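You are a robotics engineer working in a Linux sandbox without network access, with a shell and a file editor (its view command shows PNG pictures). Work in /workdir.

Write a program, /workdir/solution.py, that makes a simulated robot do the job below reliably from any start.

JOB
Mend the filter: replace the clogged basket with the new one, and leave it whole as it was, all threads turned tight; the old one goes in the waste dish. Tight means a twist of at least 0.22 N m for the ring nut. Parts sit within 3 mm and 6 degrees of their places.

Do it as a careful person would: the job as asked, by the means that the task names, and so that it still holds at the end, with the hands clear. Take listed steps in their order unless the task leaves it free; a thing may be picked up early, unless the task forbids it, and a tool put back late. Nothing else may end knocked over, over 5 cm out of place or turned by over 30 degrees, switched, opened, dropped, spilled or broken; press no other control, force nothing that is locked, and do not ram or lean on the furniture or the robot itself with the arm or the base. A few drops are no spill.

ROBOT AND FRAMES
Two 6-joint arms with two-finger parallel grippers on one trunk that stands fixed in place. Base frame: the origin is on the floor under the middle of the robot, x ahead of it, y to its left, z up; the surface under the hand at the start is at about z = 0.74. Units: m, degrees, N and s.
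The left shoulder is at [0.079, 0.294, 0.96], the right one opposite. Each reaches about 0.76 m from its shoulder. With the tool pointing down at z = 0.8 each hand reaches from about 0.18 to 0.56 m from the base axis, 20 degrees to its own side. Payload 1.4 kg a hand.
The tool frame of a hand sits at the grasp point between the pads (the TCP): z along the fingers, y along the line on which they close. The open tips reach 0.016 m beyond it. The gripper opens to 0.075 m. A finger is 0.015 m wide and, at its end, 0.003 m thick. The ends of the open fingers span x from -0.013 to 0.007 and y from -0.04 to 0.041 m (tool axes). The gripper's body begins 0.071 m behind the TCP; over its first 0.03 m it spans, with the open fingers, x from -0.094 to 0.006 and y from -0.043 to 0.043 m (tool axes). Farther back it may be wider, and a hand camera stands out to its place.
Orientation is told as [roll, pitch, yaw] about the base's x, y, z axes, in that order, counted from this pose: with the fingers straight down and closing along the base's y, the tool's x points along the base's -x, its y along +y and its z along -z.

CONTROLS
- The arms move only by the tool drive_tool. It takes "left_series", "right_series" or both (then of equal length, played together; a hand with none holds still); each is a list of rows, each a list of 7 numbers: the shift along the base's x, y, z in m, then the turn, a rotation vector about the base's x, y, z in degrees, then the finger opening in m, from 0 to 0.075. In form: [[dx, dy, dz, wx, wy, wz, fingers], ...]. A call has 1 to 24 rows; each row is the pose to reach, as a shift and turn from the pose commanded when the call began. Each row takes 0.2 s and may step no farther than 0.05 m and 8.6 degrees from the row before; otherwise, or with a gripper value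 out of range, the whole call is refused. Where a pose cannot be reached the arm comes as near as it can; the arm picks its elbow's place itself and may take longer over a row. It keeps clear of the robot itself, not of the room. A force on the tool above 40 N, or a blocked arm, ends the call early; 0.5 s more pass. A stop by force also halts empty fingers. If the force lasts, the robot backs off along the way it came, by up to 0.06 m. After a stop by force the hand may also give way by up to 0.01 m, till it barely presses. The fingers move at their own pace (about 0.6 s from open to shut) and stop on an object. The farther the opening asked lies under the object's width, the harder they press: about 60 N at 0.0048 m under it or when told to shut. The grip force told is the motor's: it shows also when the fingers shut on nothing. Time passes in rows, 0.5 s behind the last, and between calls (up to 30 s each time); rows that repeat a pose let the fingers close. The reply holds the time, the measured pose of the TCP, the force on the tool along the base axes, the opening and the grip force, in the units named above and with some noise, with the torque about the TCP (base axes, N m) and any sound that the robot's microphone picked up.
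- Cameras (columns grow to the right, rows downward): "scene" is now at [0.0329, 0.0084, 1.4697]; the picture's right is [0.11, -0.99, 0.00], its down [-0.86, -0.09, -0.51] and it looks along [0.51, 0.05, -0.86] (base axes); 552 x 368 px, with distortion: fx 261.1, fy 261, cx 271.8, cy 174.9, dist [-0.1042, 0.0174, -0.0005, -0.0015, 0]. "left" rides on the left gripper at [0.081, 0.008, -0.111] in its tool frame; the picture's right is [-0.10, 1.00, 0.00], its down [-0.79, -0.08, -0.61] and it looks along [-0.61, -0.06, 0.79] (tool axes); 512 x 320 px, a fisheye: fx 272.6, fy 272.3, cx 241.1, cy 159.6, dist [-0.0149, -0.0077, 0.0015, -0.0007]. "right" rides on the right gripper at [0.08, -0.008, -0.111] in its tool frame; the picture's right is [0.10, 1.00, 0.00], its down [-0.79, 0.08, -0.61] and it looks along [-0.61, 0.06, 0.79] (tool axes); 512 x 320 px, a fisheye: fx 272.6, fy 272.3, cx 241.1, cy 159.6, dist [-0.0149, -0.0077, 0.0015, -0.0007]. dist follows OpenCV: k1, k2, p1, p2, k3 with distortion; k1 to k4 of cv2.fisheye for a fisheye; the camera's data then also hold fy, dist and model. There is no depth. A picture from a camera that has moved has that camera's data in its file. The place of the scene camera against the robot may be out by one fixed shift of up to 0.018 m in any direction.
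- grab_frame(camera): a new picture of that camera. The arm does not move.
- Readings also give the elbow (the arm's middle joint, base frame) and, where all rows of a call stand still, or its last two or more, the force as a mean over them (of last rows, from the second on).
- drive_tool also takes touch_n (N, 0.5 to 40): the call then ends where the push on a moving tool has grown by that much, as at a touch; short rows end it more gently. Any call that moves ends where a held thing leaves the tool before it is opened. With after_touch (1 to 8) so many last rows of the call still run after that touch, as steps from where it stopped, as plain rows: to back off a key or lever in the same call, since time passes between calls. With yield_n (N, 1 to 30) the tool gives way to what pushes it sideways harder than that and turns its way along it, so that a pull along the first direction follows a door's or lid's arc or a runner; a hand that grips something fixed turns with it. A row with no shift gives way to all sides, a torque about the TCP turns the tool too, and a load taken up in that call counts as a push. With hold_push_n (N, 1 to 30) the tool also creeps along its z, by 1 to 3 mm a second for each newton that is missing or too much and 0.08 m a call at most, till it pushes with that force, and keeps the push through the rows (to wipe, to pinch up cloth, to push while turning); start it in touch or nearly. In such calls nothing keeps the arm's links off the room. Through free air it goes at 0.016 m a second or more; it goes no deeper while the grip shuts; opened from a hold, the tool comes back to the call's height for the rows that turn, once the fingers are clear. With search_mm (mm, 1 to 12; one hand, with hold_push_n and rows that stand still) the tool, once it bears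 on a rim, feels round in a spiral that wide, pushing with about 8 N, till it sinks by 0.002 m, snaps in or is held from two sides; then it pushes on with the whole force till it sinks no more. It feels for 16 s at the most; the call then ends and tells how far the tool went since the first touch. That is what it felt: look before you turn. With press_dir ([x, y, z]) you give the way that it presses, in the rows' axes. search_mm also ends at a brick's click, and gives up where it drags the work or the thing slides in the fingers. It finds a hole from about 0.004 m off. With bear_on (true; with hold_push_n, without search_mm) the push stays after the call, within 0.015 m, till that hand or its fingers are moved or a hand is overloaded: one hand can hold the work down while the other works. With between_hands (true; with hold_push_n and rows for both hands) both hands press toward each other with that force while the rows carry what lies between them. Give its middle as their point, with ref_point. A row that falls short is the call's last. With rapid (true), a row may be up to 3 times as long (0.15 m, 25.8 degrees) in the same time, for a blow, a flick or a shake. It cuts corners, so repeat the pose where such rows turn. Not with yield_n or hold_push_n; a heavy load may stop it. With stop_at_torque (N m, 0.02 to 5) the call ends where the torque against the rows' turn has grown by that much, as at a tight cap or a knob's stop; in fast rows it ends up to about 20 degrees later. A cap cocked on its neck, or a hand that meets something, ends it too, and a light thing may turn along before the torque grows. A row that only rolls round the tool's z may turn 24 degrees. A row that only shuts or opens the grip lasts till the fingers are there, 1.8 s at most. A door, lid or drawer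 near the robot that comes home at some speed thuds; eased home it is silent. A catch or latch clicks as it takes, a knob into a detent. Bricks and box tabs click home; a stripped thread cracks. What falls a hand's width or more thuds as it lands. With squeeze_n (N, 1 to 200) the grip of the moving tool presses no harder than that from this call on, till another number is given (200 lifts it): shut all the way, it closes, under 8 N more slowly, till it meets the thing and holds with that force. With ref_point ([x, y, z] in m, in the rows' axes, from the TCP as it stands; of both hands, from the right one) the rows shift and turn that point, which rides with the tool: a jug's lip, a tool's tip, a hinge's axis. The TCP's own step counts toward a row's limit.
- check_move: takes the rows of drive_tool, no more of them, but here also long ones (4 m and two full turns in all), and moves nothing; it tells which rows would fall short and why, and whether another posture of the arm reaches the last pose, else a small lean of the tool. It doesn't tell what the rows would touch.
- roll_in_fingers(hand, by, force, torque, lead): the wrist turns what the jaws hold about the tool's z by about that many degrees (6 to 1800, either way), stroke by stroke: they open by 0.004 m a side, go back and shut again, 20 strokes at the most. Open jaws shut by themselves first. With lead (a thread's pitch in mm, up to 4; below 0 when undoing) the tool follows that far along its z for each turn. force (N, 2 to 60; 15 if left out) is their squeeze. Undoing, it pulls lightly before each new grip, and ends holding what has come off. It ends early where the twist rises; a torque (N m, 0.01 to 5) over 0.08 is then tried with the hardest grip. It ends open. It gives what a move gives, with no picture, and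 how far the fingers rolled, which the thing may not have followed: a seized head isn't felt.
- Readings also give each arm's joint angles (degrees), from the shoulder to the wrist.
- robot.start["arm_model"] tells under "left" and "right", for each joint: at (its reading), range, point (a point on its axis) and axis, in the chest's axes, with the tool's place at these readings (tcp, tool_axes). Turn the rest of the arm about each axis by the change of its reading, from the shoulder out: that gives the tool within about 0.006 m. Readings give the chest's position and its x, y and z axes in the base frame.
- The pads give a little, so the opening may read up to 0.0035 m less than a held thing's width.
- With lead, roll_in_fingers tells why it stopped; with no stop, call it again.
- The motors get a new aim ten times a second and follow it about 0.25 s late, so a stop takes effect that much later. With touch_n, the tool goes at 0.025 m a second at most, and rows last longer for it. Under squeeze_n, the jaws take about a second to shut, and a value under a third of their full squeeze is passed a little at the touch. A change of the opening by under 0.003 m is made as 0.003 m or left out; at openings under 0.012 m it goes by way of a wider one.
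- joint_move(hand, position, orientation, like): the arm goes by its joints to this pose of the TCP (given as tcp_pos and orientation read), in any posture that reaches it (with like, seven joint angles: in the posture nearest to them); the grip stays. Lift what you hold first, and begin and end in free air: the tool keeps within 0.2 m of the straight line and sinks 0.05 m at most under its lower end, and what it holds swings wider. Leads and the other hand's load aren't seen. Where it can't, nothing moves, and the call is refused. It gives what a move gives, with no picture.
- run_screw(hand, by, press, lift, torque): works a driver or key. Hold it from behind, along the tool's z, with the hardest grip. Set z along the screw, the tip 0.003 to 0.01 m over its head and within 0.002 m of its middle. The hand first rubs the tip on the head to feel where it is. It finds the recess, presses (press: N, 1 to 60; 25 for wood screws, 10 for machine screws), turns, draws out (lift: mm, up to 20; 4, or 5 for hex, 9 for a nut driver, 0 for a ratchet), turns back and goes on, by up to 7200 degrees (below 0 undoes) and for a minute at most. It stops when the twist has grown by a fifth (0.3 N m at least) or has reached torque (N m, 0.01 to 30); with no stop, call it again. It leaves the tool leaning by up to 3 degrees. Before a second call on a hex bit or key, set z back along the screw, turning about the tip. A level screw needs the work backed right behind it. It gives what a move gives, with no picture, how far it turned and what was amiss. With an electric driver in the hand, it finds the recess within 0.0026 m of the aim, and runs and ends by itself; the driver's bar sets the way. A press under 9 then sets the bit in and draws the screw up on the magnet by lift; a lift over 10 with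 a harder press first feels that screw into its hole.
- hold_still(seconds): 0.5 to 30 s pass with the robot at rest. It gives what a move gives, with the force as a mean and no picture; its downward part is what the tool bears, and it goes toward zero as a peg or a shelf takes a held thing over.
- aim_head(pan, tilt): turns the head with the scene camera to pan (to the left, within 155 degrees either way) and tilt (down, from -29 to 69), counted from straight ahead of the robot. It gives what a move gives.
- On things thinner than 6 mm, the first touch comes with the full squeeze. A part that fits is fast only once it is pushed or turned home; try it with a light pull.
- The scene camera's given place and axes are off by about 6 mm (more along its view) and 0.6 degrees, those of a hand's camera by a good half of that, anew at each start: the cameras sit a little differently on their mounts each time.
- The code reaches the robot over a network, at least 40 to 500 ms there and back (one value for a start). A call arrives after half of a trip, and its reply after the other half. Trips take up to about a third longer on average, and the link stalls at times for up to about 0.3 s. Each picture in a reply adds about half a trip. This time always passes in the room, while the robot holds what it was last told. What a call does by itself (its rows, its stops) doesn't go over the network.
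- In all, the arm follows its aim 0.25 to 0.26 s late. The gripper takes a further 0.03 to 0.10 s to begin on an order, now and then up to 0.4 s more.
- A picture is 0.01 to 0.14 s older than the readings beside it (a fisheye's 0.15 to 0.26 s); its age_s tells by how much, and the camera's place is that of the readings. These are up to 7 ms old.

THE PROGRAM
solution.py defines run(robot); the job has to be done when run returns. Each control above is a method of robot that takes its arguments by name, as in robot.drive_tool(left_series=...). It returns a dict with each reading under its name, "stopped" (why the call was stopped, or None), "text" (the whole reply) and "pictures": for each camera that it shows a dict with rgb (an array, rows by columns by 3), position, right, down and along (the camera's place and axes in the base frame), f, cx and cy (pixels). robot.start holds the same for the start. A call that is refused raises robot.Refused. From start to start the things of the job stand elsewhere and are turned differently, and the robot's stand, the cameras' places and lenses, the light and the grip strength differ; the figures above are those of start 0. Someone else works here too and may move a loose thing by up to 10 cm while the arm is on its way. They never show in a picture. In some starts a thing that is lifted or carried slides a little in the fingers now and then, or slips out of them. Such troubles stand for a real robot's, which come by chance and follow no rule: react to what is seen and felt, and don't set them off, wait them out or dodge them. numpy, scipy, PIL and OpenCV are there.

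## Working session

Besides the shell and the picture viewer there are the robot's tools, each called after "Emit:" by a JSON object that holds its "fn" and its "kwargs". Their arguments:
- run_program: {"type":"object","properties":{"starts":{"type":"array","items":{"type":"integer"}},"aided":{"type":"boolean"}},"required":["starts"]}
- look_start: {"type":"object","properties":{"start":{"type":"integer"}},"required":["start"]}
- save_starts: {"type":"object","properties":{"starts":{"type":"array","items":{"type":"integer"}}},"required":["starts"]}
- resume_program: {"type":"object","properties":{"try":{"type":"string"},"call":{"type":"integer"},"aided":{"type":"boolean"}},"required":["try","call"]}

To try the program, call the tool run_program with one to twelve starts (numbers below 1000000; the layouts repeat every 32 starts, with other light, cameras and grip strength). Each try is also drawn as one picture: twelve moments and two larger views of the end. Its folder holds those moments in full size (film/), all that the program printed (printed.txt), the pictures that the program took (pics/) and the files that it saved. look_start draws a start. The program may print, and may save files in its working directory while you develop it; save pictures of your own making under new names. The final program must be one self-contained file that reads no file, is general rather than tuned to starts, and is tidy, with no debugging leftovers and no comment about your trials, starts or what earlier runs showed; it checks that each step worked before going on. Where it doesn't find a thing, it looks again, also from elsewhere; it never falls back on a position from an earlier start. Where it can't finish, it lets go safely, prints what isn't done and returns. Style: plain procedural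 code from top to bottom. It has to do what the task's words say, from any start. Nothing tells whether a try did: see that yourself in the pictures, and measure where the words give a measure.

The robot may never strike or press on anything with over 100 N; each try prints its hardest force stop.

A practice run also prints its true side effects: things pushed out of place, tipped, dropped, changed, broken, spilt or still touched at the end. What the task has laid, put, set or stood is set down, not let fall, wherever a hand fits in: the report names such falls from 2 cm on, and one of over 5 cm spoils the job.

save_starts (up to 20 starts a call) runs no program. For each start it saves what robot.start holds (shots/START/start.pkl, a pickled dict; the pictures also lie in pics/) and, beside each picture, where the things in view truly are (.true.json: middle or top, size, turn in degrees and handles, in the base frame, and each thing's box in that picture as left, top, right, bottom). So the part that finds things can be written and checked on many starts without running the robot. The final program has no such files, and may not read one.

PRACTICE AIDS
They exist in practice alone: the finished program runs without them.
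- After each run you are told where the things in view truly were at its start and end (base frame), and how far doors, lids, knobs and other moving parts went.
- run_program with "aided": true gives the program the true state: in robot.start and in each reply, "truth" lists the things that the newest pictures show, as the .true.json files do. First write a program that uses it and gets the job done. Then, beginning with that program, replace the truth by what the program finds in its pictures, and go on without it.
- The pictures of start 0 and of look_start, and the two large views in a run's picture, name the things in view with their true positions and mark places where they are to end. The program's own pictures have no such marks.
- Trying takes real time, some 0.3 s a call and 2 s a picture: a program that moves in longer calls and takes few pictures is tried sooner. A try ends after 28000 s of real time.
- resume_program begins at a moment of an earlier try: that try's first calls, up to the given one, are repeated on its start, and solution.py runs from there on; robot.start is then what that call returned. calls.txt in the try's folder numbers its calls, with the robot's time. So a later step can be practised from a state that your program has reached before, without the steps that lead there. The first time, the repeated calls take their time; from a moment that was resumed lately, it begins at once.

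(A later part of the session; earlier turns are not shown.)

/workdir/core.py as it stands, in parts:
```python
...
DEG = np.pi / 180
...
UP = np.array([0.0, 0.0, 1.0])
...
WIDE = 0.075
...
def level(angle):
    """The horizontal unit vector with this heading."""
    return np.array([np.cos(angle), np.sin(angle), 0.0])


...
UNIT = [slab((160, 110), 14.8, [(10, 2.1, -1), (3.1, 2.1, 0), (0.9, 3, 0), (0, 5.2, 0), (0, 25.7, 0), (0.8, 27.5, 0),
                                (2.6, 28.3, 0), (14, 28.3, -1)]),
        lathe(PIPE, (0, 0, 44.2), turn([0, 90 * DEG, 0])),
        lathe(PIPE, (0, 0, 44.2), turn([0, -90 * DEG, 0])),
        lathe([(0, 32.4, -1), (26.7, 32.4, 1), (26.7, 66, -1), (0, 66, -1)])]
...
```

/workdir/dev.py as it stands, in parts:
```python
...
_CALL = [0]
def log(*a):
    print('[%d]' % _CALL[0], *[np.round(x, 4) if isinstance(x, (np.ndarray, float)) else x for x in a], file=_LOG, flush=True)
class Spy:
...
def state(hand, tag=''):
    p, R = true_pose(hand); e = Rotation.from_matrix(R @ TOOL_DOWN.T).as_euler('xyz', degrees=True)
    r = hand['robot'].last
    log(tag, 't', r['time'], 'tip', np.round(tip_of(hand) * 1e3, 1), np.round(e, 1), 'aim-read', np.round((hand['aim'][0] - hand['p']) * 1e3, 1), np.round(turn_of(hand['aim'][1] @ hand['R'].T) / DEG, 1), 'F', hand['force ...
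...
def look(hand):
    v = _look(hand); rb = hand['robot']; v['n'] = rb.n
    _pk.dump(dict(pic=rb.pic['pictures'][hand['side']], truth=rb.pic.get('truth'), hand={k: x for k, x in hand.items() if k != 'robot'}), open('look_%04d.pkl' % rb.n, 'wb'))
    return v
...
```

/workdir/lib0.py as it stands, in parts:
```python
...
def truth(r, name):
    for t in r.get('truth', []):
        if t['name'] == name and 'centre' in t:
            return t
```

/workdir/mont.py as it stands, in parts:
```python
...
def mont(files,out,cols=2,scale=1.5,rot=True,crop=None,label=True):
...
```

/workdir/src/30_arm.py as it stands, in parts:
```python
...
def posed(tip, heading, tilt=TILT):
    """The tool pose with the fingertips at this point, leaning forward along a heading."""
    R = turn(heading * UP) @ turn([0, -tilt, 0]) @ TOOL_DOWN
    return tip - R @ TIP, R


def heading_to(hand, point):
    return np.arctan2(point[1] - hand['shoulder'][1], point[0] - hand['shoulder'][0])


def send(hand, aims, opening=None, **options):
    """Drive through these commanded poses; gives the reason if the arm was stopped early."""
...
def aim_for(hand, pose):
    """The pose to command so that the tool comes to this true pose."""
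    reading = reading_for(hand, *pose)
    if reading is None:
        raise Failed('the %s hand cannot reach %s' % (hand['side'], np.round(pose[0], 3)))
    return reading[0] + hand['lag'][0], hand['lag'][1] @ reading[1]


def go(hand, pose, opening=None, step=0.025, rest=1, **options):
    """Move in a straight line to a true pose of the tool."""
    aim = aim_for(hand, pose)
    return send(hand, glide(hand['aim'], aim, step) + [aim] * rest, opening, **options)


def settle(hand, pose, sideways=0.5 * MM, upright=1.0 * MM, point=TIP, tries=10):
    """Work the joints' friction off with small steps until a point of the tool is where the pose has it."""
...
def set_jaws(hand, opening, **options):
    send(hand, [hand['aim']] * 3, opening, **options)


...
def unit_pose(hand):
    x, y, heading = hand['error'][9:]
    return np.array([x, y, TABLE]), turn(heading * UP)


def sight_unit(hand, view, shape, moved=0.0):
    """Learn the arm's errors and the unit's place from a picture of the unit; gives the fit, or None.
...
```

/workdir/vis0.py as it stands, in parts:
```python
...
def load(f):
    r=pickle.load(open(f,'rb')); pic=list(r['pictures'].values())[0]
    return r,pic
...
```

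```bash
cd /workdir && cat runs/008_start4/log.txt | cut -c1-210
```

```text
[2] True [ 0.0871  0.0068 -0.1175] True [ 0.0822 -0.0095 -0.116 ]
[5]   fit 6 match 0.79 n 248 |z| 2.6 d [-18.7   8.4 -12. ] [ 3.1  4.9 -4.5]
[5]  t 6.5 tip [397.3 169.9 940.1] [ -1.5 -15.1 -14.6] aim-read [ 1.2 -1.9  0.7] [-0.2 -0.5 -0.8] F [-0.4  0.   0.7] T [0.01 0.03 0.05] w 0.0749 0.0
[7]   fit 6 match 0.78 n 284 |z| 1.5 d [-0.3 -1.5 -0.1] [-0.5 -0.3 -0.1]
[7]  t 9.3 tip [425.7 114.9 874.5] [  0.6 -29.7   9.1] aim-read [-0.4  1.8 -3.8] [0.2 0.  0.4] F [-0.6  0.1  0.8] T [0.   0.05 0.  ] w 0.0749 0.1
[9]   fit 6 match 0.81 n 318 |z| 2.3 d [ 1.8  3.7 -0.9] [ 0.3 -0.5  0.3]
[9]  t 13.2 tip [454.5 197.9 871.8] [ -0.6 -29.8 -50.4] aim-read [ 0.9  0.7 -0.6] [-0.1  0.1 -0. ] F [ 0.1 -0.3 -0.6] T [-0.01  0.03  0.01] w 0.0749 0.0
[11]   fit 6 match 0.81 n 417 |z| 2.9 d [-0.  -2.7  1.9] [-0.2 -0.2 -0.1]
[12] at nut t 17.7 tip [515.2 133.2 812.1] [  0.3 -30.1 -60.3] aim-read [-2.2 -1.1 -4.1] [ 0.   0.3 -0.2] F [0.  0.7 0.8] T [ 0.06  0.04 -0.02] w 0.0749 0.1
[13]   fit 4 match 0.78 n 232 |z| 0.2 d [-0.1 -0.   0. ] [-0.   0.   0.1]
[13]    truth suction filter unit [513. 132. 783.] -143.0 0
[13]    truth ring nut [513. 132. 816.] -143.0 0
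[13] unit [0.513  0.1321] -142.9549
[16] settled t 21.5 tip [512.6 132.1 807.2] [  0.1 -30.  -60.4] aim-read [-1.6 -2.3 -2.8] [-0.   0.3 -0.2] F [-0.3  1.1  0.3] T [0.04 0.03 0.01] w 0.0749 0.1
[17] grip t 25.1 tip [513.9 133.8 806.5] [  0.5 -29.9 -60.3] aim-read [-2.8 -3.9 -2.1] [-0.3  0.5 -0.5] F [ 2.9 -0.1 -0.4] T [ 0.17 -0.1   0.05] w 0.0612 16.1
[18] turn t 29.7 tip [512.5 132.1 806.9] [  0.8 -30.3  18.6] aim-read [-1.1 -2.3 -0.9] [-0.7  0.3  0.5] F [-0.9  0.8  0.6] T [ 0.25  0.05 -0.03] w 0.0612 15.9
[19] open t 31.4 tip [512.5 131.8 806.8] [  0.6 -30.2  19. ] aim-read [-1.  -2.  -0.9] [-0.6  0.3  0.2] F [ 0.2 -0.2  0.6] T [ 0.06 -0.02 -0.03] w 0.0749 0.1
[21] at nut t 36.9 tip [510.1 128.7 805.8] [ -0.1 -29.8 -60.5] aim-read [ 1.3  1.  -0.7] [-0.2  0.1 -0. ] F [-2.  -0.2 -0.8] T [0.02 0.   0.  ] w 0.0749 0.0
[22]   fit 4 match 0.79 n 234 |z| 2.0 d [ 0.6  1.9 -0.2] [0.1 0.  0.2]
[22]    truth suction filter unit [513. 132. 783.] -143.0 0
[22]    truth ring nut [513. 132. 817.] -64.0 0
[22] unit [0.5138 0.1336] -142.7553
[32] settled t 48.1 tip [513.1 133.9 808.5] [ -0.1 -30.  -60.2] aim-read [1.1 0.3 1.9] [-0.2 -0.1 -0.1] F [ 1.1 -1.4  0.6] T [ 0.    0.03 -0.01] w 0.0749 0.1
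[33] grip t 50.6 tip [513.7 134.2 808.8] [  0.2 -30.  -60.5] aim-read [0.6 0.  1.6] [-0.3  0.1  0.1] F [ 0.4 -1.3 -0.3] T [ 0.15 -0.24  0.01] w 0.0616 16.2
[34] turn t 55.3 tip [512.1 132.4 809. ] [  0.3 -29.6  18. ] aim-read [2.6 1.3 2.5] [-0.2 -0.7  1.4] F [-2.1  0.3 -0.7] T [ 0.13  0.13 -0.08] w 0.0616 15.9
[35] open t 57.0 tip [512.7 133.6 809.5] [  0.2 -29.7  18.7] aim-read [2.1 0.2 2. ] [-0.3 -0.5  0.7] F [-0.2  1.  -0.1] T [-0.01  0.   -0.01] w 0.0749 0.1
[37] at nut t 62.5 tip [513.9 133.9 811.6] [  0.6 -30.3 -60.2] aim-read [ 1.1  0.  -0.5] [-0.3  0.5 -0.5] F [-1.2  0.7 -0.4] T [0.   0.02 0.04] w 0.0749 0.1
[38]   fit 4 match 0.79 n 231 |z| 0.3 d [-0.   0.2  0. ] [ 0. -0. -0.]
[38]    truth suction filter unit [513. 132. 783.] -143.0 0
[38]    truth ring nut [513. 132. 817.] 15.0 0
[38] unit [0.5137 0.1336] -142.7565
[42] settled t 67.3 tip [513.4 133.6 809.3] [ -0.2 -30.3 -60.3] aim-read [-0.4  0.3 -3.4] [ 0.1  0.4 -0.1] F [-1.   0.3  0.2] T [ 0.04 -0.04 -0.01] w 0.0749 0.1
[43] grip t 69.9 tip [513.6 133.4 809.5] [ -0.  -30.3 -60.5] aim-read [-0.6  0.6 -3.6] [ 0.   0.6 -0. ] F [ 0.3 -1.2  0.5] T [ 0.12 -0.07  0.02] w 0.0608 16.1
[44] turn t 74.5 tip [512.3 131.8 809.9] [  0.1 -29.8  18.5] aim-read [ 0.9  1.9 -3.5] [0.1 0.2 1. ] F [-0.4 -0.2 -0.8] T [ 0.2   0.15 -0.05] w 0.0608 15.4
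[45] open t 76.2 tip [512.9 133.1 809.7] [  0.1 -29.8  18.7] aim-read [ 0.3  0.6 -3.3] [0.1 0.2 0.8] F [1. 0. 1.] T [ 0.02  0.   -0.02] w 0.0749 0.1
[47] at nut t 81.9 tip [512.5 132.4 806.5] [ -0.  -29.8 -60.5] aim-read [ 0.8  1.4 -1. ] [-0.   0.4  0. ] F [-1.4 -0.2 -0.6] T [-0.01 -0.03  0.  ] w 0.0749 0.2
[48]   fit 4 match 0.77 n 234 |z| 0.5 d [-0.2  0.1 -0. ] [ 0.  -0.   0.1]
[48]    truth suction filter unit [513. 132. 783.] -143.0 0
[48]    truth ring nut [513. 132. 818.] 94.0 0
[48] unit [0.5132 0.1336] -142.6311
[55] settled t 89.8 tip [513.3 133.7 810.2] [  0.  -29.9 -60.5] aim-read [ 2.7 -0.1  2.9] [-0.3 -0.   0.3] F [ 0.2 -0.9 -0.4] T [ 0.04 -0.03 -0.01] w 0.0749 0.0
[56] grip t 92.4 tip [513.8 132.  813.2] [ -0.3 -30.1 -60.2] aim-read [ 2.1  1.6 -0. ] [-0.  -0.2  0.1] F [ 3.5 -0.7 -1. ] T [0.05 0.06 0.01] w 0.0616 15.7
[57] turn t 96.7 tip [513.7 133.3 813.2] [ -0.2 -29.6  18.6] aim-read [2.1 0.1 0.5] [ 0.1 -0.3  1.4] F [-1.5 -0.5 -0.4] T [ 0.38  0.21 -0.06] w 0.0616 16.1
[58] open t 98.3 tip [513.7 132.9 813.5] [ -0.3 -29.8  19.5] aim-read [2.2 0.6 0.2] [ 0.  -0.1  0.5] F [-0.4  1.2 -0.5] T [ 0.04  0.03 -0.05] w 0.0749 0.0
[60] at nut t 103.9 tip [514.5 133.2 814.3] [ -0.  -30.5 -60.1] aim-read [ 1.4  0.3 -1.3] [ 0.1  0.2 -0. ] F [-1.8  0.  -0.9] T [ 0.02 -0.03  0.03] w 0.0749 0.1
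[61]   fit 4 match 0.79 n 228 |z| 0.9 d [ 0.3 -0.   0.3] [-0. -0.  0.]
[61]    truth suction filter unit [513. 132. 783.] -143.0 0
[61]    truth ring nut [513. 132. 818.] 173.0 0
[61] unit [0.5134 0.1336] -142.6316
[67] settled t 110.8 tip [513.5 133.8 809.6] [  0.2 -30.  -60.5] aim-read [-1.7  0.1 -2.6] [ 0.1  0.5 -0. ] F [-0.6  0.3 -0.1] T [-0.01  0.    0.  ] w 0.0749 0.0
[68] grip t 113.4 tip [512.7 134.  809.1] [ -0.1 -29.9 -60.3] aim-read [-1.  -0.1 -2.2] [ 0.2  0.2 -0.1] F [ 2.6 -0.2  0.8] T [ 0.1  -0.07 -0.09] w 0.0608 15.8
[69] turn t 117.7 tip [511.8 132.8 809.7] [  0.2 -29.8  18.4] aim-read [-0.2  0.7 -1.6] [0.1 0.2 1.1] F [ 3.5 -1.  -0.6] T [ 0.31  0.19 -0.05] w 0.0608 15.8
[70] open t 119.4 tip [511.2 131.9 809.4] [ -0.2 -29.7  19.1] aim-read [ 0.4  1.6 -1.3] [0.4 0.2 0.5] F [ 0.2 -0.1 -0.5] T [ 0.02  0.05 -0.05] w 0.0749 0.0
[72] at nut t 124.9 tip [510.8 133.  808.8] [ -0.2 -29.7 -59.9] aim-read [ 0.8  0.7 -1.6] [-0.1  0.2 -0.4] F [-0.6  0.2  0. ] T [-0.02  0.01  0.04] w 0.0749 0.1
[73]   fit 4 match 0.80 n 233 |z| 0.7 d [-0.2 -0.4 -0.2] [-0.  0.  0.]
[73]    truth suction filter unit [513. 132. 783.] -143.0 0
[73]    truth ring nut [513. 132. 819.] -108.0 0
[73] unit [0.5133 0.1334] -142.6191
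[83] settled t 136.2 tip [512.6 133.9 810.3] [ -0.2 -29.9 -60.1] aim-read [ 2.4 -0.5  2.2] [-0.1 -0.4  0. ] F [ 2.6 -0.1 -1.2] T [-0.01  0.01 -0.06] w 0.0749 0.1
[84] grip t 138.6 tip [512.7 133.3 810.5] [ -0.1 -30.  -60. ] aim-read [ 2.3 -0.   2. ] [-0.1 -0.3 -0.1] F [ 4.4 -0.6  0. ] T [ 0.    0.17 -0.04] w 0.0616 15.8
[85] turn t 143.1 tip [511.6 131.5 810.9] [  0.2 -29.8  18.5] aim-read [4.  1.2 3.1] [-0.2 -0.7  1.1] F [-3.1  2.4 -1.1] T [ 0.04 -0.04 -0.1 ] w 0.0616 16.4
[86] open t 144.8 tip [514.3 132.  812.3] [ -0.2 -30.1  19.2] aim-read [1.4 0.8 1.9] [-0.  -0.3  0.5] F [ 1.9 -0.2  0.8] T [0.   0.02 0.02] w 0.0745 0.1
[88] at nut t 150.3 tip [514.1 132.5 814.2] [  0.4 -30.3 -60.3] aim-read [ 1.7  0.3 -0.8] [-0.1  0.  -0.2] F [-0.5 -0.4  0.1] T [ 0.04 -0.01 -0.03] w 0.0745 0.1
[89]   fit 4 match 0.80 n 229 |z| 0.8 d [-0.   0.4 -0.2] [ 0.  -0.  -0.1]
[89]    truth suction filter unit [513. 132. 783.] -143.0 0
[89]    truth ring nut [513. 132. 819.] -29.0 0
[89] unit [0.5132 0.1335] -142.6495
[94] settled t 156.2 tip [512.9 133.4 810.5] [ -0.1 -30.2 -60.5] aim-read [0.4 0.6 0.2] [0.1 0.1 0.1] F [ 2.9 -0.3  0.5] T [-0.01 -0.01  0.03] w 0.0745 0.0
[95] grip t 158.7 tip [513.1 134.8 810. ] [  0.1 -30.1 -60.4] aim-read [ 0.3 -0.7  0.7] [-0.1  0.2 -0. ] F [ 3.2 -1.7  0.5] T [ 0.04 -0.01  0.06] w 0.0608 15.7
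[96] turn t 163.8 tip [511.9 133.  810.6] [  0.1 -29.4  19.1] aim-read [1.6 1.  1.2] [ 0.3 -0.5  0.6] F [ 3.  -2.  -0.2] T [ 0.19  0.   -0.02] w 0.0608 15.7
[97] open t 165.5 tip [511.8 132.7 810.3] [  0.  -29.4  19.1] aim-read [1.7 1.3 1.5] [ 0.3 -0.5  0.6] F [ 0.8 -0.7  0.3] T [ 0.    0.01 -0.05] w 0.0749 0.1
[99] at nut t 171.0 tip [513.1 133.4 812.7] [  0.3 -29.7 -59.9] aim-read [ 0.5  0.7 -1.5] [-0.3  0.2 -0.4] F [-1.1  0.1 -0.2] T [ 0.02 -0.02  0.03] w 0.0749 0.2
[100]   fit 4 match 0.80 n 225 |z| 0.6 d [ 0.3 -0.2  0.2] [-0. -0.  0.]
[100]    truth suction filter unit [513. 132. 783.] -143.0 0
[100]    truth ring nut [513. 132. 820.] 50.0 0
[100] unit [0.5133 0.1335] -142.6292
[100] settled t 171.0 tip [512.9 133.5 812.4] [  0.2 -29.6 -59.9] aim-read [ 0.5  0.7 -1.5] [-0.3  0.2 -0.4] F [-1.1  0.1 -0.2] T [ 0.02 -0.02  0.03] w 0.0749 0.2
[101] grip t 174.2 tip [513.5 133.2 812.9] [  0.3 -29.9 -60.4] aim-read [-0.1  1.  -1.9] [-0.1  0.3  0.1] F [2.2 0.  1.4] T [ 0.03 -0.01  0.01] w 0.0616 15.4
[102] turn t 178.4 tip [512.7 133.3 813. ] [  0.4 -29.7  17.7] aim-read [ 1.   0.7 -1.7] [-0.4 -0.3  1.3] F [-2.   0.4  0.5] T [ 0.37  0.12 -0.07] w 0.0616 15.4
[103] open t 180.1 tip [512.9 133.2 812.7] [  0.  -29.7  18.7] aim-read [ 0.9  0.8 -1.4] [-0.2 -0.1  0.5] F [-1.5  0.5  0.8] T [ 0.02  0.   -0.06] w 0.0745 0.0
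[105] at nut t 185.6 tip [513.2 134.1 812.5] [  0.2 -30.2 -60.7] aim-read [ 0.6  0.  -2. ] [-0.2  0.4 -0.2] F [-2.  -0.6  0.4] T [ 0.01 -0.04  0.04] w 0.0745 0.1
[106]   fit 4 match 0.81 n 231 |z| 0.3 d [0.1 0.2 0.1] [ 0.  -0.   0.1]
[106]    truth suction filter unit [513. 132. 783.] -143.0 0
[106]    truth ring nut [513. 132. 820.] 129.0 0
[106] unit [0.5132 0.1336] -142.5345
[106] settled t 185.6 tip [513.1 134.1 812.4] [  0.1 -30.2 -60.6] aim-read [ 0.6  0.  -2. ] [-0.2  0.4 -0.2] F [-2.  -0.6  0.4] T [ 0.01 -0.04  0.04] w 0.0745 0.1
[107] grip t 188.8 tip [513.3 134.  812.6] [ -0.2 -30.3 -60.7] aim-read [ 0.3  0.1 -2.2] [ 0.   0.1 -0. ] F [-2.2 -0.6  1.4] T [ 0.17 -0.14  0.05] w 0.0608 16.3
[108] turn t 193.1 tip [512.2 131.7 813. ] [  0.  -29.5  18.4] aim-read [ 1.6  1.7 -2.3] [-0.  -0.1  1. ] F [ 0.1 -0.3  0.6] T [ 0.24  0.07 -0.09] w 0.0608 16.1
[109] open t 194.7 tip [512.6 132.7 813. ] [ -0.1 -29.4  18.9] aim-read [ 1.2  0.8 -2.3] [ 0.1 -0.2  0.6] F [-1.2  0.6  0.5] T [ 0.02  0.01 -0.01] w 0.0749 0.0
[111]    truth suction filter unit [513. 132. 783.] -143.0 0
[111]    truth ring nut [513. 132. 820.] -152.0 0
```

```bash
cd /workdir && cat > mkr <<'E'
#!/usr/bin/env python3
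"mkr RUN N exp.py : build a solution that can restore the state saved with look N"
import sys,pickle,base64,subprocess
run,n,exp=sys.argv[1:4]
d=pickle.load(open('runs/%s/look_%04d.pkl'%(run,int(n)),'rb')); d.pop('pic')
open('/workdir/tmp/saved.py','w').write('''import base64
SAVED = _pk.loads(base64.b64decode(%r))
def restore(robot):
    _CALL[0] = %d
    for t in SAVED['truth'] or []:
        if 'centre' in t: robot.truth[t['name']] = t
    h = dict(SAVED['hand'], robot=robot)
    robot.last = dict(time=0, left_finger_force=0, right_finger_force=0)
    return h
'''%(base64.b64encode(pickle.dumps(d)),int(n)))
subprocess.run(['./mk','tmp/saved.py',exp])
E
chmod +x mkr
cat >> dev.py <<'E'
def tr(robot, *names):
    for n in names:
        t = robot.truth.get(n)
        if t: log('   truth', n, np.array(t['centre']) * 1e3, t['yaw'], t['tilt'])
def stroke0(hand, centre, a0, a1, rise=0.0, **kw):
    n = int(abs(a1 - a0) / (5 * DEG)) + 1
    aims = [aim_for(hand, posed(centre + UP * rise * (i + 1) / n, a0 + (a1 - a0) * (i + 1) / n)) for i in range(n)]
    return send(hand, aims, **kw)
E
cat > exp7.py <<'E'
def run(robot):
    robot = Spy(robot)
    L = restore(robot)
    U = unit_pose(L)[0]; a = heading_to(L, U)
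    z = 0.072
    for k in range(12):
        pose = posed(U + z * UP, a - 40 * DEG)
        go(L, pose); settle(L, pose)
        set_jaws(L, 0, squeeze_n=20)
        stroke0(L, U + z * UP, a - 40 * DEG, a + 40 * DEG, 0.0008); state(L, 'turn')
        go(L, posed(U + (z + 0.006) * UP, a + 40 * DEG), step=0.002); state(L, 'pull')
        look(L); tr(robot, 'suction filter unit', 'ring nut', 'filter dome')
        if robot.truth['ring nut']['centre'][2] - robot.truth['suction filter unit']['centre'][2] > 0.0405 + 0.0006 * k: break
        go(L, posed(U + z * UP, a + 40 * DEG), step=0.002)
        set_jaws(L, WIDE)
        stroke0(L, U + z * UP, a + 40 * DEG, a - 40 * DEG)
    for dz in (0.012, 0.02, 0.04, 0.07):
        go(L, posed(U + (z + dz) * UP, a + 40 * DEG), step=0.002); state(L, 'pull')
        look(L); tr(robot, 'suction filter unit', 'ring nut', 'filter dome')
E
./mkr 008_start4 111 exp7.py
```

```text
(no output)
```

Emit:
{"fn": "resume_program", "kwargs": {"try": "008_start4", "call": 111, "aided": true}}

```text
start 4: the program ran to its end; ended at 337 s after 81 calls; force stops 0; side effects: sf nut is still touched; picture: runs/009_start4/film.png
truly, at the start (base frame, m): suction filter unit middle [0.513, 0.132, 0.783], turned -143.0 degrees; new basket middle [0.572, 0.335, 0.791], turned -35.0 degrees; coarse strainer middle [0.513, 0.132, 0.822], turned -143.0 degrees; splash cone middle [0.513, 0.132, 0.853], turned -143.0 degrees; filter dome middle [0.513, 0.132, 0.848], turned -143.0 degrees; ring nut middle [0.513, 0.132, 0.816], turned -143.0 degrees; waste dish top [0.513, -0.121, 0.746], turned -108.0 degrees; blue spares tray middle [0.561, 0.351, 0.745], turned -62.0 degrees; waste dish middle [0.513, -0.121, 0.753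], turned -108.0 degrees
truly, at the end (base frame, m): suction filter unit middle [0.513, 0.132, 0.783], turned -143.0 degrees; new basket middle [0.572, 0.335, 0.791], turned -35.0 degrees; coarse strainer middle [0.513, 0.132, 0.822], turned -143.0 degrees; splash cone middle [0.513, 0.132, 0.853], turned -143.0 degrees; seal ring middle [0.513, 0.132, 0.817], turned -143.0 degrees; filter dome middle [0.513, 0.132, 0.848], turned -143.0 degrees; ring nut middle [0.515, 0.132, 0.889], turned -114.0 degrees; waste dish top [0.513, -0.121, 0.746], turned -108.0 degrees; blue spares tray middle [0.561, 0.351, 0.745], turned -62.0 degrees; waste dish middle [0.513, -0.121, 0.753], turned -108.0 degrees; suction filter leaflet middle [0.819, 0.087, 0.873], turned -86.0 degrees
```

```bash
cd /workdir && cat runs/009_start4/log.txt | cut -c1-210; ls runs/009_start4/pics; python3 -c "
import pickle,glob
d=pickle.load(open(sorted(glob.glob('runs/009_start4/look_*'))[-1],'rb'))
for t in d['truth']: print(t)"
```

```text
[124] turn t 218.9 tip [512.2 133.4 812.6] [  0.4 -29.8  18.8] aim-read [3.1 0.3 3.8] [-0.4 -0.8  1.1] F [-2.7  0.7 -0.7] T [ 0.11 -0.04  0.02] w 0.0616 15.4
[125] pull t 220.5 tip [512.1 133.2 812.9] [  0.3 -29.8  19. ] aim-read [3.2 0.5 8.7] [-0.4 -0.8  0.9] F [ 0.7 -0.3 -3.3] T [ 0.33  0.1  -0.05] w 0.0616 16.1
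[126]    truth suction filter unit [513. 132. 783.] -143.0 0
[126]    truth ring nut [513. 132. 821.] -73.0 0
[126]    truth filter dome [513. 132. 848.] -143.0 0
[140] turn t 245.6 tip [512.2 132.8 812.5] [  0.2 -29.7  18.8] aim-read [2.  0.1 0.5] [-0.1 -0.3  0.8] F [ 2.6 -1.3 -2.4] T [ 0.33  0.29 -0.08] w 0.0608 15.6
[141] pull t 247.4 tip [511.4 131.1 812.1] [  0.4 -29.7  18.8] aim-read [2.8 1.7 6. ] [-0.3 -0.4  0.8] F [-2.7  1.2 -3.5] T [ 0.26  0.17 -0.12] w 0.0608 16.2
[142]    truth suction filter unit [513. 132. 783.] -143.0 0
[142]    truth ring nut [513. 132. 821.] 6.0 0
[142]    truth filter dome [513. 132. 848.] -143.0 0
[155] turn t 272.5 tip [512.2 131.7 812.9] [  0.3 -29.9  18.5] aim-read [1.8 1.1 0.3] [-0.4 -0.1  1.1] F [ 3.9 -1.9  1.2] T [ 0.23  0.17 -0.04] w 0.0616 15.6
[156] pull t 274.7 tip [512.8 133.3 812.4] [  0.3 -29.8  18.7] aim-read [ 1.2 -0.4  5.9] [-0.4 -0.2  0.9] F [ 0.7  0.4 -2.6] T [0.31 0.13 0.01] w 0.0616 16.0
[157]    truth suction filter unit [513. 132. 783.] -143.0 0
[157]    truth ring nut [513. 132. 822.] 85.0 0
[157]    truth filter dome [513. 132. 848.] -143.0 0
[168] turn t 296.9 tip [512.3 133.5 810.6] [  0.2 -29.5  18.9] aim-read [ 0.7  0.3 -2.1] [-0.1 -0.   1. ] F [-0.9 -0.8  1.1] T [ 0.38  0.16 -0.07] w 0.0605 16.1
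[169] pull t 298.6 tip [512.7 133.4 811.2] [  0.2 -29.5  19.5] aim-read [0.4 0.5 2.4] [-0.1 -0.   0.4] F [ 2.9 -2.2 -3.3] T [ 0.15 -0.04  0.02] w 0.0605 16.0
[170]    truth suction filter unit [513. 132. 783.] -143.0 0
[170]    truth ring nut [513. 132. 822.] 166.0 0
[170]    truth filter dome [513. 132. 848.] -143.0 0
[182] turn t 321.6 tip [513.5 133.8 816.7] [ -0.9 -30.3  20.1] aim-read [ 1.6 -1.4  0.3] [ 0.5 -0.1  0.3] F [-3.6  1.5  0.1] T [-0.03 -0.02 -0.03] w 0.0616 15.7
[183] pull t 323.3 tip [513.2 132.7 818.8] [ -0.5 -29.9  19.8] aim-read [ 1.8 -0.3  3.2] [ 0.3 -0.5  0.4] F [-0.1  0.6 -0.5] T [-0.05  0.02 -0.02] w 0.0616 16.2
[184]    truth suction filter unit [513. 132. 783.] -143.0 0
[184]    truth ring nut [514. 133. 828.] -114.0 1
[184]    truth filter dome [514. 132. 848.] -141.0 0
[185] pull t 325.7 tip [512.3 133.2 821.1] [ -0.3 -29.7  19.7] aim-read [ 2.6 -0.7  6.8] [ 0.2 -0.7  0.3] F [-0.2  0.1 -0.8] T [ 0.01 -0.01 -0.06] w 0.0616 15.6
[186]    truth suction filter unit [513. 132. 783.] -143.0 0
[186]    truth ring nut [513. 133. 830.] -114.0 1
[186]    truth filter dome [514. 132. 848.] -142.0 0
[187] pull t 328.2 tip [512.3 133.2 830.5] [ -0.3 -29.8  19.8] aim-read [ 2.7 -0.7  5.4] [ 0.2 -0.6  0.2] F [ 0.4  0.5 -0.5] T [-0.02  0.01  0.01] w 0.0616 16.5
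[188]    truth suction filter unit [513. 132. 783.] -143.0 0
[188]    truth ring nut [513. 133. 839.] -114.0 1
[188]    truth filter dome [513. 133. 849.] -142.0 1
[189] pull t 332.1 tip [513.  132.7 849.9] [ -0.2 -29.7  19.7] aim-read [ 1.9 -0.3  6. ] [ 0.1 -0.8  0.3] F [-0.3  0.2 -0.9] T [-0.01  0.01 -0.03] w 0.0616 16.0
[190]    truth suction filter unit [513. 132. 783.] -143.0 0
[190]    truth ring nut [514. 133. 858.] -114.0 1
[190]    truth filter dome [513. 132. 848.] -143.0 0
[191] pull t 336.6 tip [513.7 132.6 880.4] [ -0.2 -29.8  19.8] aim-read [ 1.3 -0.1  5.5] [ 0.1 -0.7  0.2] F [ 0.3 -0.3 -1.3] T [-0.06 -0.03 -0.02] w 0.0616 16.1
[192]    truth suction filter unit [513. 132. 783.] -143.0 0
[192]    truth ring nut [515. 132. 889.] -114.0 1
[192]    truth filter dome [513. 132. 848.] -143.0 0
139_left.json
139_left.png
156_left.json
156_left.png
174_left.json
174_left.png
191_left.json
191_left.png
205_left.json
205_left.png
221_left.json
221_left.png
223_left.json
223_left.png
225_left.json
225_left.png
227_left.json
227_left.png
229_left.json
229_left.png
{'name': 'suction filter unit', 'centre': [0.513, 0.132, 0.783], 'size': [0.16, 0.11, 0.086], 'yaw': -143.0, 'tilt': 0, 'foot_top_z': [0.74, 0.826]}
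{'name': 'new basket', 'centre': [0.572, 0.335, 0.791], 'size': [0.035, 0.035, 0.09], 'yaw': -35.0, 'tilt': 0, 'foot_top_z': [0.746, 0.836]}
{'name': 'coarse strainer', 'centre': [0.513, 0.132, 0.822], 'size': [0.035, 0.035, 0.044], 'yaw': -143.0, 'tilt': 0, 'foot_top_z': [0.8, 0.844]}
{'name': 'splash cone', 'centre': [0.513, 0.132, 0.853], 'size': [0.033, 0.033, 0.019], 'yaw': -143.0, 'tilt': 0, 'foot_top_z': [0.844, 0.863]}
{'name': 'seal ring', 'centre': [0.513, 0.132, 0.817], 'size': [0.053, 0.053, 0.007], 'yaw': -143.0, 'tilt': 0, 'foot_top_z': [0.814, 0.821]}
{'name': 'filter dome', 'centre': [0.513, 0.132, 0.848], 'size': [0.053, 0.053, 0.055], 'yaw': -143.0, 'tilt': 0, 'foot_top_z': [0.821, 0.876]}
{'name': 'ring nut', 'centre': [0.515, 0.132, 0.889], 'size': [0.062, 0.062, 0.023], 'yaw': -114.0, 'tilt': 1, 'foot_top_z': [0.877, 0.901]}
{'name': 'waste dish', 'top': [0.513, -0.121, 0.746], 'size': [0.114, 0.094], 'yaw': -108.0}
{'name': 'blue spares tray', 'centre': [0.561, 0.351, 0.745], 'size': [0.11, 0.1, 0.011], 'yaw': -62.0, 'tilt': 0, 'foot_top_z': [0.74, 0.751]}
{'name': 'waste dish', 'centre': [0.513, -0.121, 0.753], 'size': [0.12, 0.1, 0.027], 'yaw': -108.0, 'tilt': 0, 'foot_top_z': [0.74, 0.767]}
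{'name': 'suction filter leaflet', 'centre': [0.819, 0.087, 0.873], 'size': [0.42, 0.193, 0.265], 'yaw': -86.0, 'tilt': 0, 'foot_top_z': [0.74, 1.005]}
```

```bash
cd /workdir && python3 mont.py tmp/a.png 2 1.6 runs/009_start4/pics/{205,225,227,229}_left.png; cat runs/009_start4/calls.txt | tail -3; head -3 runs/009_start4/calls.txt
```

```text
190 332.4 s grab_frame
191 336.6 s drive_tool
192 337.0 s grab_frame
1 0.2 s grab_frame
2 0.8 s grab_frame
3 4.7 s drive_tool
```

View /workdir/tmp/a.png

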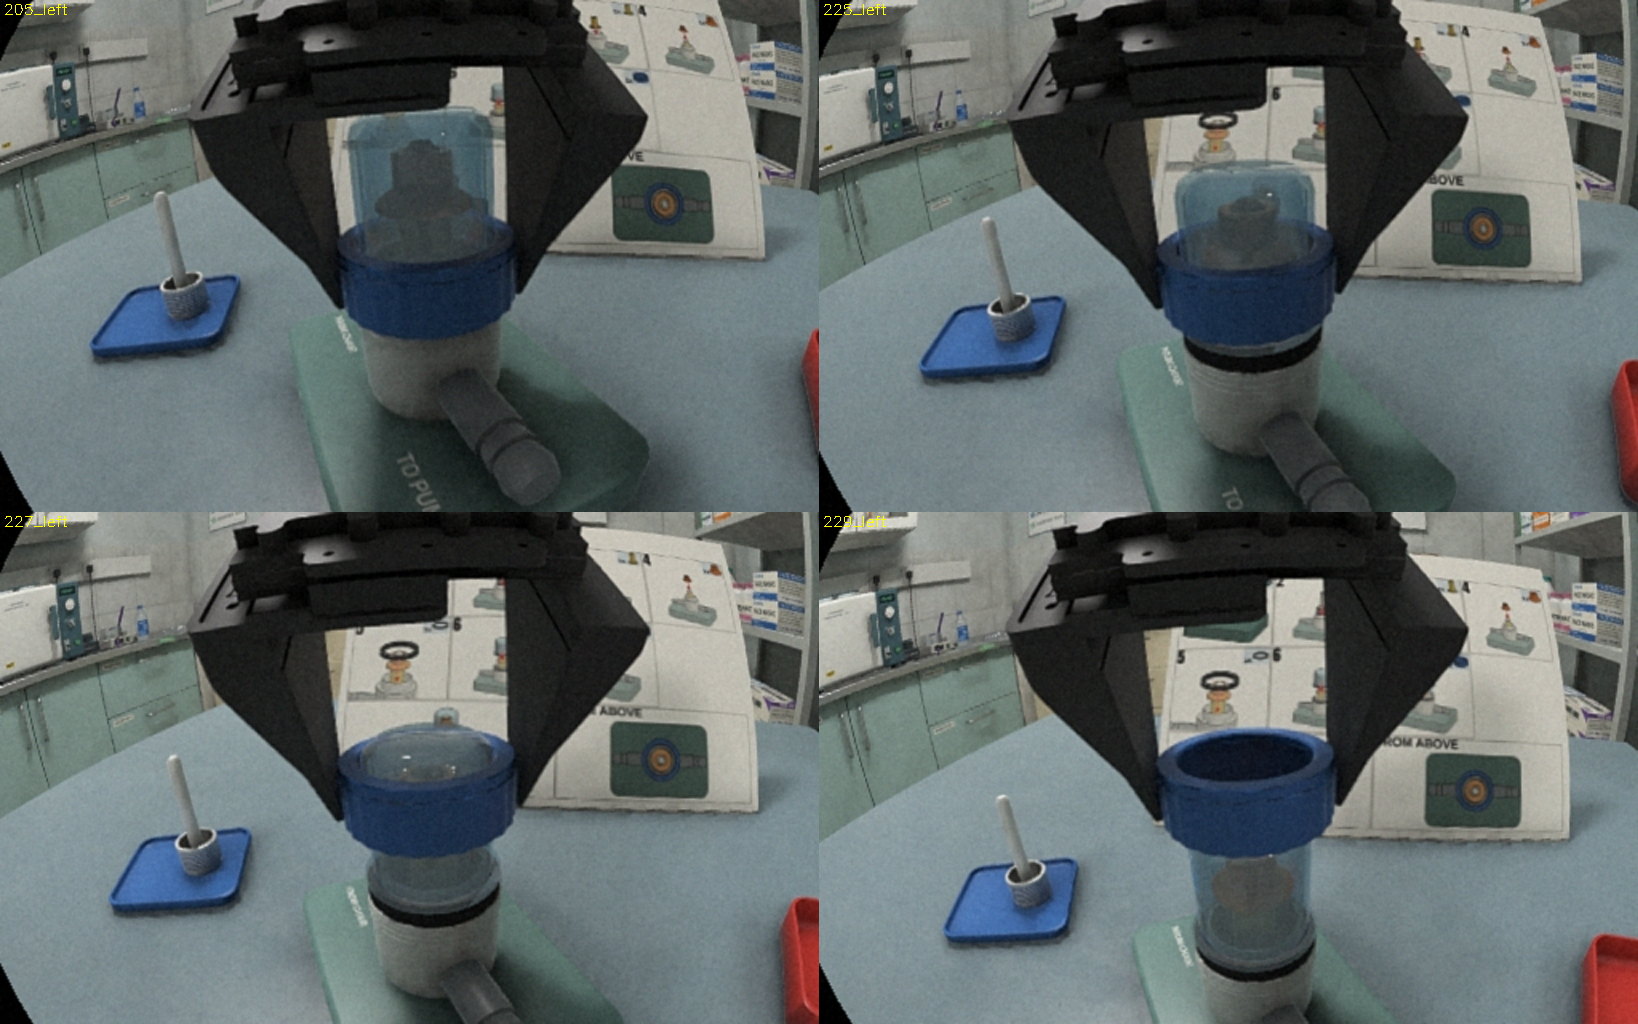

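```bash
cd /workdir && cat > exp8.py <<'E'
def put(L, spot, z):
    a = heading_to(L, spot)
    go(L, posed(np.r_[spot[:2], 0.89], a))
    go(L, posed(np.r_[spot[:2], z + 0.012], a), step=0.015); state(L, 'over')
    log(go(L, posed(np.r_[spot[:2], z - 0.012], a), step=0.002, touch_n=4)); state(L, 'down')
    look(L)
    set_jaws(L, WIDE); look(L)
    go(L, posed(np.r_[spot[:2], z + 0.03] - 0.02 * level(a), a)); look(L)
    go(L, posed(np.r_[spot[:2], 0.89], a))
def survey(L, U, zs):
    a = heading_to(L, U)
    for back, z, da, tilt in zs:
        go(L, posed(U - back * level(a + da * DEG) + z * UP, a + da * DEG, tilt * DEG))
        sight_unit(L, look(L), UNIT)
def take(L, U, z, sq=10):
    a = heading_to(L, U)
    go(L, posed(U + 0.15 * UP, a))
    pose = posed(U + z * UP, a); go(L, pose, step=0.01); sight_unit(L, look(L), UNIT)
    U = unit_pose(L)[0]; pose = posed(U + z * UP, a)
    settle(L, pose); look(L)
    set_jaws(L, 0, squeeze_n=sq); state(L, 'grip'); look(L)
    go(L, posed(U + (z + 0.02) * UP, a), step=0.003); state(L, 'lift'); look(L)
    tr(L['robot'], *PARTS)
PARTS = ('suction filter unit', 'ring nut', 'filter dome', 'splash cone', 'coarse strainer', 'clogged basket', 'seal ring')
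def run(robot):
    robot = Spy(robot)
    L = restore(robot)
    U = unit_pose(L)[0]; a = heading_to(L, U)
    put(L, np.array([0.36, 0.24, 0]), 0.742); tr(robot, *PARTS)
    SV = ((0.04, 0.15, 0, 10), (0.03, 0.11, 25, 30), (0.02, 0.09, -25, 45))
    go(L, posed(U + 0.16 * UP - 0.05 * level(a), a))
    survey(L, U, SV)
    take(L, U, 0.098)
    go(L, posed(U + 0.155 * UP, a), step=0.004); look(L)
    put(L, np.array([0.30, 0.42, 0]), 0.757); tr(robot, *PARTS)
    go(L, posed(U + 0.16 * UP - 0.05 * level(a), a))
    survey(L, U, SV)
    take(L, U, 0.114)
    go(L, posed(U + 0.155 * UP, a), step=0.004); look(L)
    put(L, np.array([0.41, 0.46, 0]), 0.750); tr(robot, *PARTS)
    go(L, posed(U + 0.16 * UP - 0.05 * level(a), a))
    survey(L, U, SV)
E
./mkr 009_start4 192 exp8.py
```

```text
(no output)
```

Emit:
{"fn": "resume_program", "kwargs": {"try": "009_start4", "call": 192, "aided": true}}

```text
start 4: the program ran to its end; ended at 469 s after 84 calls; force stops 0; side effects: sf dome on the floor; picture: runs/010_start4/film.png
truly, at the start (base frame, m): suction filter unit middle [0.513, 0.132, 0.783], turned -143.0 degrees; new basket middle [0.572, 0.335, 0.791], turned -35.0 degrees; coarse strainer middle [0.513, 0.132, 0.822], turned -143.0 degrees; splash cone middle [0.513, 0.132, 0.853], turned -143.0 degrees; filter dome middle [0.513, 0.132, 0.848], turned -143.0 degrees; ring nut middle [0.513, 0.132, 0.816], turned -143.0 degrees; waste dish top [0.513, -0.121, 0.746], turned -108.0 degrees; blue spares tray middle [0.561, 0.351, 0.745], turned -62.0 degrees; waste dish middle [0.513, -0.121, 0.753], turned -108.0 degrees
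truly, at the end (base frame, m): suction filter unit middle [0.513, 0.132, 0.783], turned -143.0 degrees; new basket middle [0.572, 0.335, 0.791], turned -35.0 degrees; coarse strainer middle [0.513, 0.132, 0.822], turned -143.0 degrees; splash cone middle [0.424, 0.463, 0.75], turned -87.0 degrees; seal ring middle [0.513, 0.132, 0.817], turned -143.0 degrees; ring nut middle [0.365, 0.238, 0.751], turned -145.0 degrees; clogged basket middle [0.513, 0.132, 0.821], turned -143.0 degrees; waste dish top [0.513, -0.121, 0.746], turned -108.0 degrees; blue spares tray middle [0.561, 0.351, 0.745], turned -62.0 degrees; waste dish middle [0.513, -0.121, 0.753], turned -108.0 degrees; suction filter leaflet middle [0.819, 0.087, 0.873], turned -86.0 degrees
```

```bash
cd /workdir && grep -v "  fit" runs/010_start4/log.txt | cut -c1-210; ls runs/010_start4/pics/*.png | xargs -n1 basename | tr '\n' ' '; ls runs/010_start4/look* | xargs -n1 basename | tr '\n' ' '
```

```text
[194] over t 342.8 tip [361.6 238.4 758.9] [  0.1 -30.5 -11.3] aim-read [ 0.2  0.5 -0.9] [-0.2 -0.1  0. ] F [1.1 0.1 0.4] T [-0.01  0.   -0.01] w 0.0616 15.6
[195] STOP stopped in row 13 (left hand): the force on the tool changed by as much as was asked; the commanded pose now lies on the row's line, as far along as the tool got
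[195] TEXT stopped in row 13 (left hand): the force on the tool changed by as much as was asked; the commanded pose now lies on the row's line, as far along as the tool got
[195] stopped in row 13 (left hand): the force on the tool changed by as much as was asked; the commanded pose now lies on the row's line, as far along as the tool got
[195] down t 346.2 tip [362.1 238.9 740. ] [  0.1 -30.6 -11.2] aim-read [0. 0. 0.] [0. 0. 0.] F [-0.3  0.2  0.1] T [0.02 0.   0.01] w 0.0616 15.7
[201]    truth suction filter unit [513. 132. 783.] -143.0 0
[201]    truth ring nut [365. 238. 751.] -145.0 0
[201]    truth filter dome [513. 132. 848.] -143.0 0
[201]    truth splash cone [513. 132. 853.] -143.0 0
[201]    truth coarse strainer [513. 132. 822.] -143.0 0
[201]    truth seal ring [513. 132. 817.] -143.0 0
[219] grip t 378.9 tip [513.  133.4 836.9] [  0.3 -29.9 -20.2] aim-read [ 1.5 -0.9  0.9] [ 0.  -0.3  0.1] F [-0.2  0.2  0.2] T [ 0.02 -0.05  0.  ] w 0.0461 7.5
[221] lift t 381.9 tip [511.3 134.3 852.1] [  0.2 -29.5 -20.2] aim-read [ 3.1 -1.6  6.3] [-0.4 -0.7 -0.1] F [ 0.4  0.8 -0.6] T [-0.02 -0.05  0.06] w 0.0461 6.9
[222]    truth suction filter unit [513. 132. 783.] -143.0 0
[222]    truth ring nut [365. 238. 751.] -145.0 0
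[222]    truth filter dome [511. 132. 853.] -145.0 0
[222]    truth splash cone [513. 132. 853.] -143.0 0
[222]    truth coarse strainer [513. 132. 822.] -143.0 0
[222]    truth clogged basket [513. 132. 821.] -143.0 0
[222]    truth seal ring [513. 132. 817.] -143.0 0
[226] TEXT left hand out of reach, approached as far as the arm can: row 8 (row 8: the arm would meet the robot's body; short by 0.005 m and 0.0 degrees)
[226] over t 392.3 tip [299.1 419.4 786.7] [ -0.  -30.2  26.5] aim-read [0. 0. 0.] [0. 0. 0.] F [ 0.4 -0.6  8.6] T [-0.39  1.34  0.1 ] w 0.0461 7.5
[227] TEXT left hand out of reach, approached as far as the arm can: row 3 (row 3: the arm would meet the robot's body; short by 0.004 m and 0.0 degrees)
[227] out of reach
[227] down t 393.8 tip [298.8 419.7 786.7] [  0.  -30.1  26.6] aim-read [0. 0. 0.] [0. 0. 0.] F [-0.9 -1.5  4.1] T [-0.21  0.71  0.05] w 0.0461 7.3
[229] TEXT heard: thud, thud, thud
[231] TEXT left hand out of reach, approached as far as the arm can: row 1 (row 1: the arm would meet the robot's body; short by 0.018 m and 0.0 degrees)
[233]    truth suction filter unit [513. 132. 783.] -143.0 0
[233]    truth ring nut [365. 238. 751.] -145.0 0
[233]    truth filter dome [-167.  423.   27.] -101.0 0
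[233]    truth splash cone [513. 132. 853.] -143.0 0
[233]    truth coarse strainer [513. 132. 822.] -143.0 0
[233]    truth clogged basket [513. 132. 821.] -143.0 0
[233]    truth seal ring [513. 132. 817.] -143.0 0
[255] grip t 433.6 tip [512.9 133.8 854.5] [  0.3 -30.  -20.5] aim-read [0.8 1.1 4.7] [ 0.3 -0.2  0.2] F [ 0.3 -1.2 -0.2] T [0.02 0.03 0.05] w 0.0187 13.6
[257] lift t 436.6 tip [512.5 134.3 870.7] [  0.4 -30.  -20.5] aim-read [1.4 1.5 7.5] [ 0.3 -0.5  0.1] F [ 2.4 -0.7 -0.7] T [-0.01  0.05 -0.06] w 0.0187 13.9
[258]    truth suction filter unit [513. 132. 783.] -143.0 0
[258]    truth ring nut [365. 238. 751.] -145.0 0
[258]    truth filter dome [-167.  423.   27.] -101.0 0
[258]    truth splash cone [513. 132. 870.] -143.0 0
[258]    truth coarse strainer [513. 132. 822.] -143.0 0
[258]    truth clogged basket [513. 132. 821.] -143.0 0
[258]    truth seal ring [513. 132. 817.] -143.0 0
[262] over t 446.6 tip [412.1 461.7 767.3] [  0.1 -30.9  24.2] aim-read [-1.1  0.6 -0.6] [0.2 0.2 0.2] F [ 0.1 -0.3  0.9] T [ 0.    0.02 -0.02] w 0.0187 14.2
[263] STOP stopped in row 12 (left hand): the force on the tool changed by as much as was asked; the commanded pose now lies on the row's line, as far along as the tool got
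[263] TEXT stopped in row 12 (left hand): the force on the tool changed by as much as was asked; the commanded pose now lies on the row's line, as far along as the tool got
[263] stopped in row 12 (left hand): the force on the tool changed by as much as was asked; the commanded pose now lies on the row's line, as far along as the tool got
[263] down t 449.9 tip [416.3 463.4 751.5] [  0.1 -32.1  24.2] aim-read [0. 0. 0.] [0. 0. 0.] F [ 0.6 -0.6  0.2] T [ 0.02 -0.01 -0.01] w 0.018 11.2
[269]    truth suction filter unit [513. 132. 783.] -143.0 0
[269]    truth ring nut [365. 238. 751.] -145.0 0
[269]    truth filter dome [-167.  423.   27.] -101.0 0
[269]    truth splash cone [424. 463. 750.] -87.0 0
[269]    truth coarse strainer [513. 132. 822.] -143.0 0
[269]    truth clogged basket [513. 132. 821.] -143.0 0
[269]    truth seal ring [513. 132. 817.] -143.0 0
231_left.png 236_left.png 238_left.png 240_left.png 244_left.png 246_left.png 249_left.png 252_left.png 259_left.png 261_left.png 263_left.png 266_left.png 270_left.png 272_left.png 274_left.png 278_left.png 281_left.png 283_left.png 286_left.png 298_left.png 300_left.png 302_left.png 304_left.png 308_left.png 311_left.png 313_left.png 317_left.png 319_left.png 321_left.png look_0196.pkl look_0198.pkl look_0200.pkl look_0204.pkl look_0206.pkl look_0208.pkl look_0211.pkl look_0218.pkl look_0220.pkl look_0222.pkl look_0224.pkl look_0228.pkl look_0230.pkl look_0232.pkl look_0236.pkl look_0238.pkl look_0240.pkl look_0243.pkl look_0254.pkl look_0256.pkl look_0258.pkl look_0260.pkl look_0264.pkl look_0266.pkl look_0268.pkl look_0272.pkl look_0274.pkl look_0276.pkl 
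```

View /workdir/runs/010_start4/film.png

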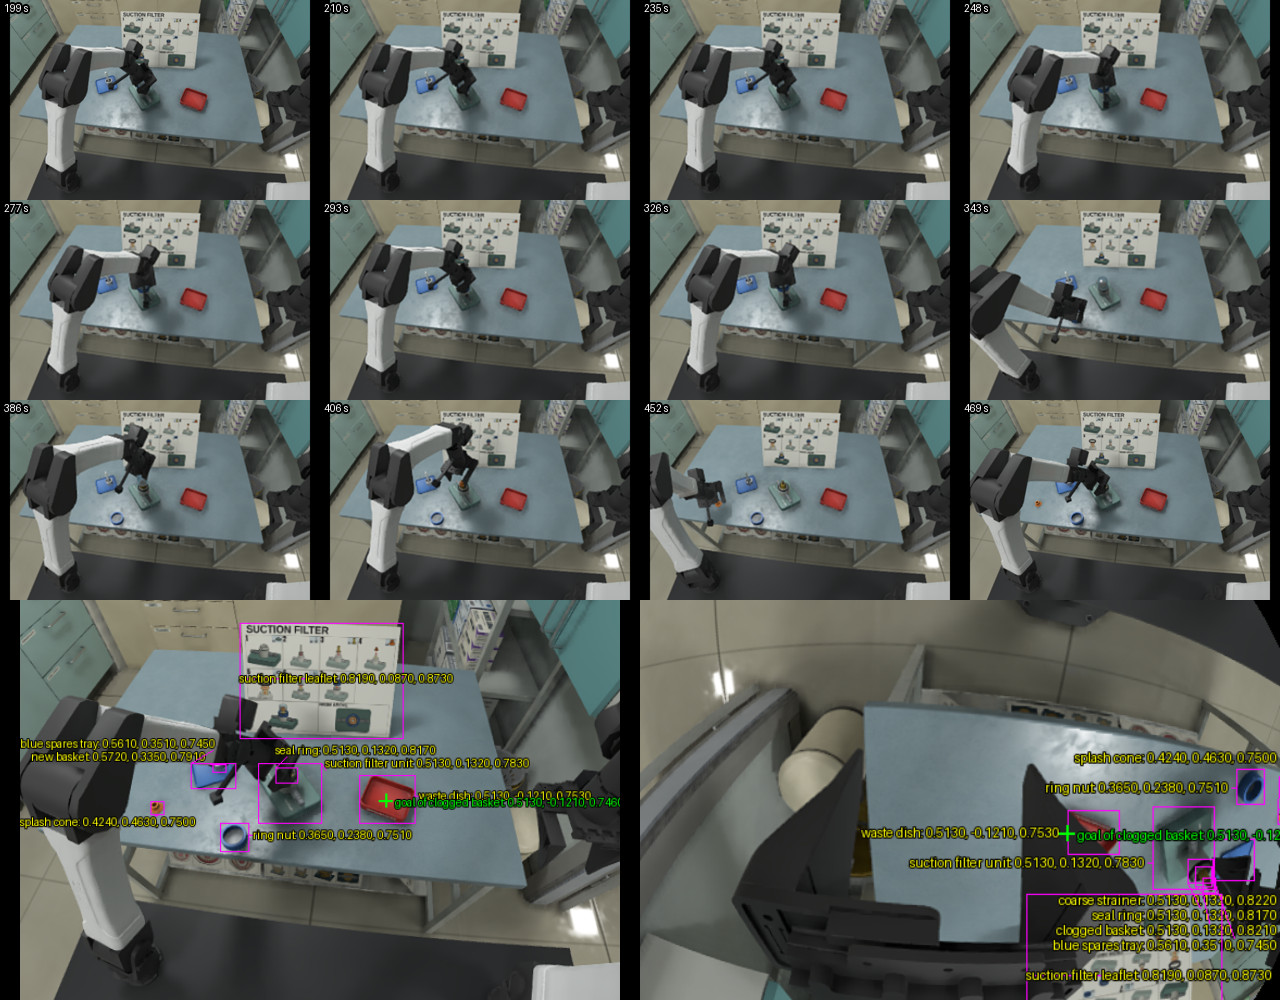

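```bash
cd /workdir && cat > looks.py <<'E'
import sys,pickle,cv2,numpy as np
from mont import mont
run=sys.argv[1]; cols=int(sys.argv[2]); s=float(sys.argv[3]); crop=[int(x) for x in sys.argv[4].split(',')] if sys.argv[4]!='-' else None
ims=[]
for n in sys.argv[5:]:
    d=pickle.load(open('runs/%s/look_%04d.pkl'%(run,int(n)),'rb')); im=d['pic']['rgb'][::-1,::-1,::-1]
    if crop: im=im[crop[1]:crop[3],crop[0]:crop[2]]
    im=cv2.resize((255*(im/255.)**0.8).astype(np.uint8),None,fx=s,fy=s,interpolation=cv2.INTER_CUBIC); cv2.putText(im,n,(3,14),0,0.5,(0,255,255),1); ims.append(im)
mont(ims,'tmp/a.png',cols,1,rot=False)
E
python3 looks.py 010_start4 4 2 170,60,370,320 204 208 220 222 236 238 240 254 258 272 274 276
```

```text
(no output)
```

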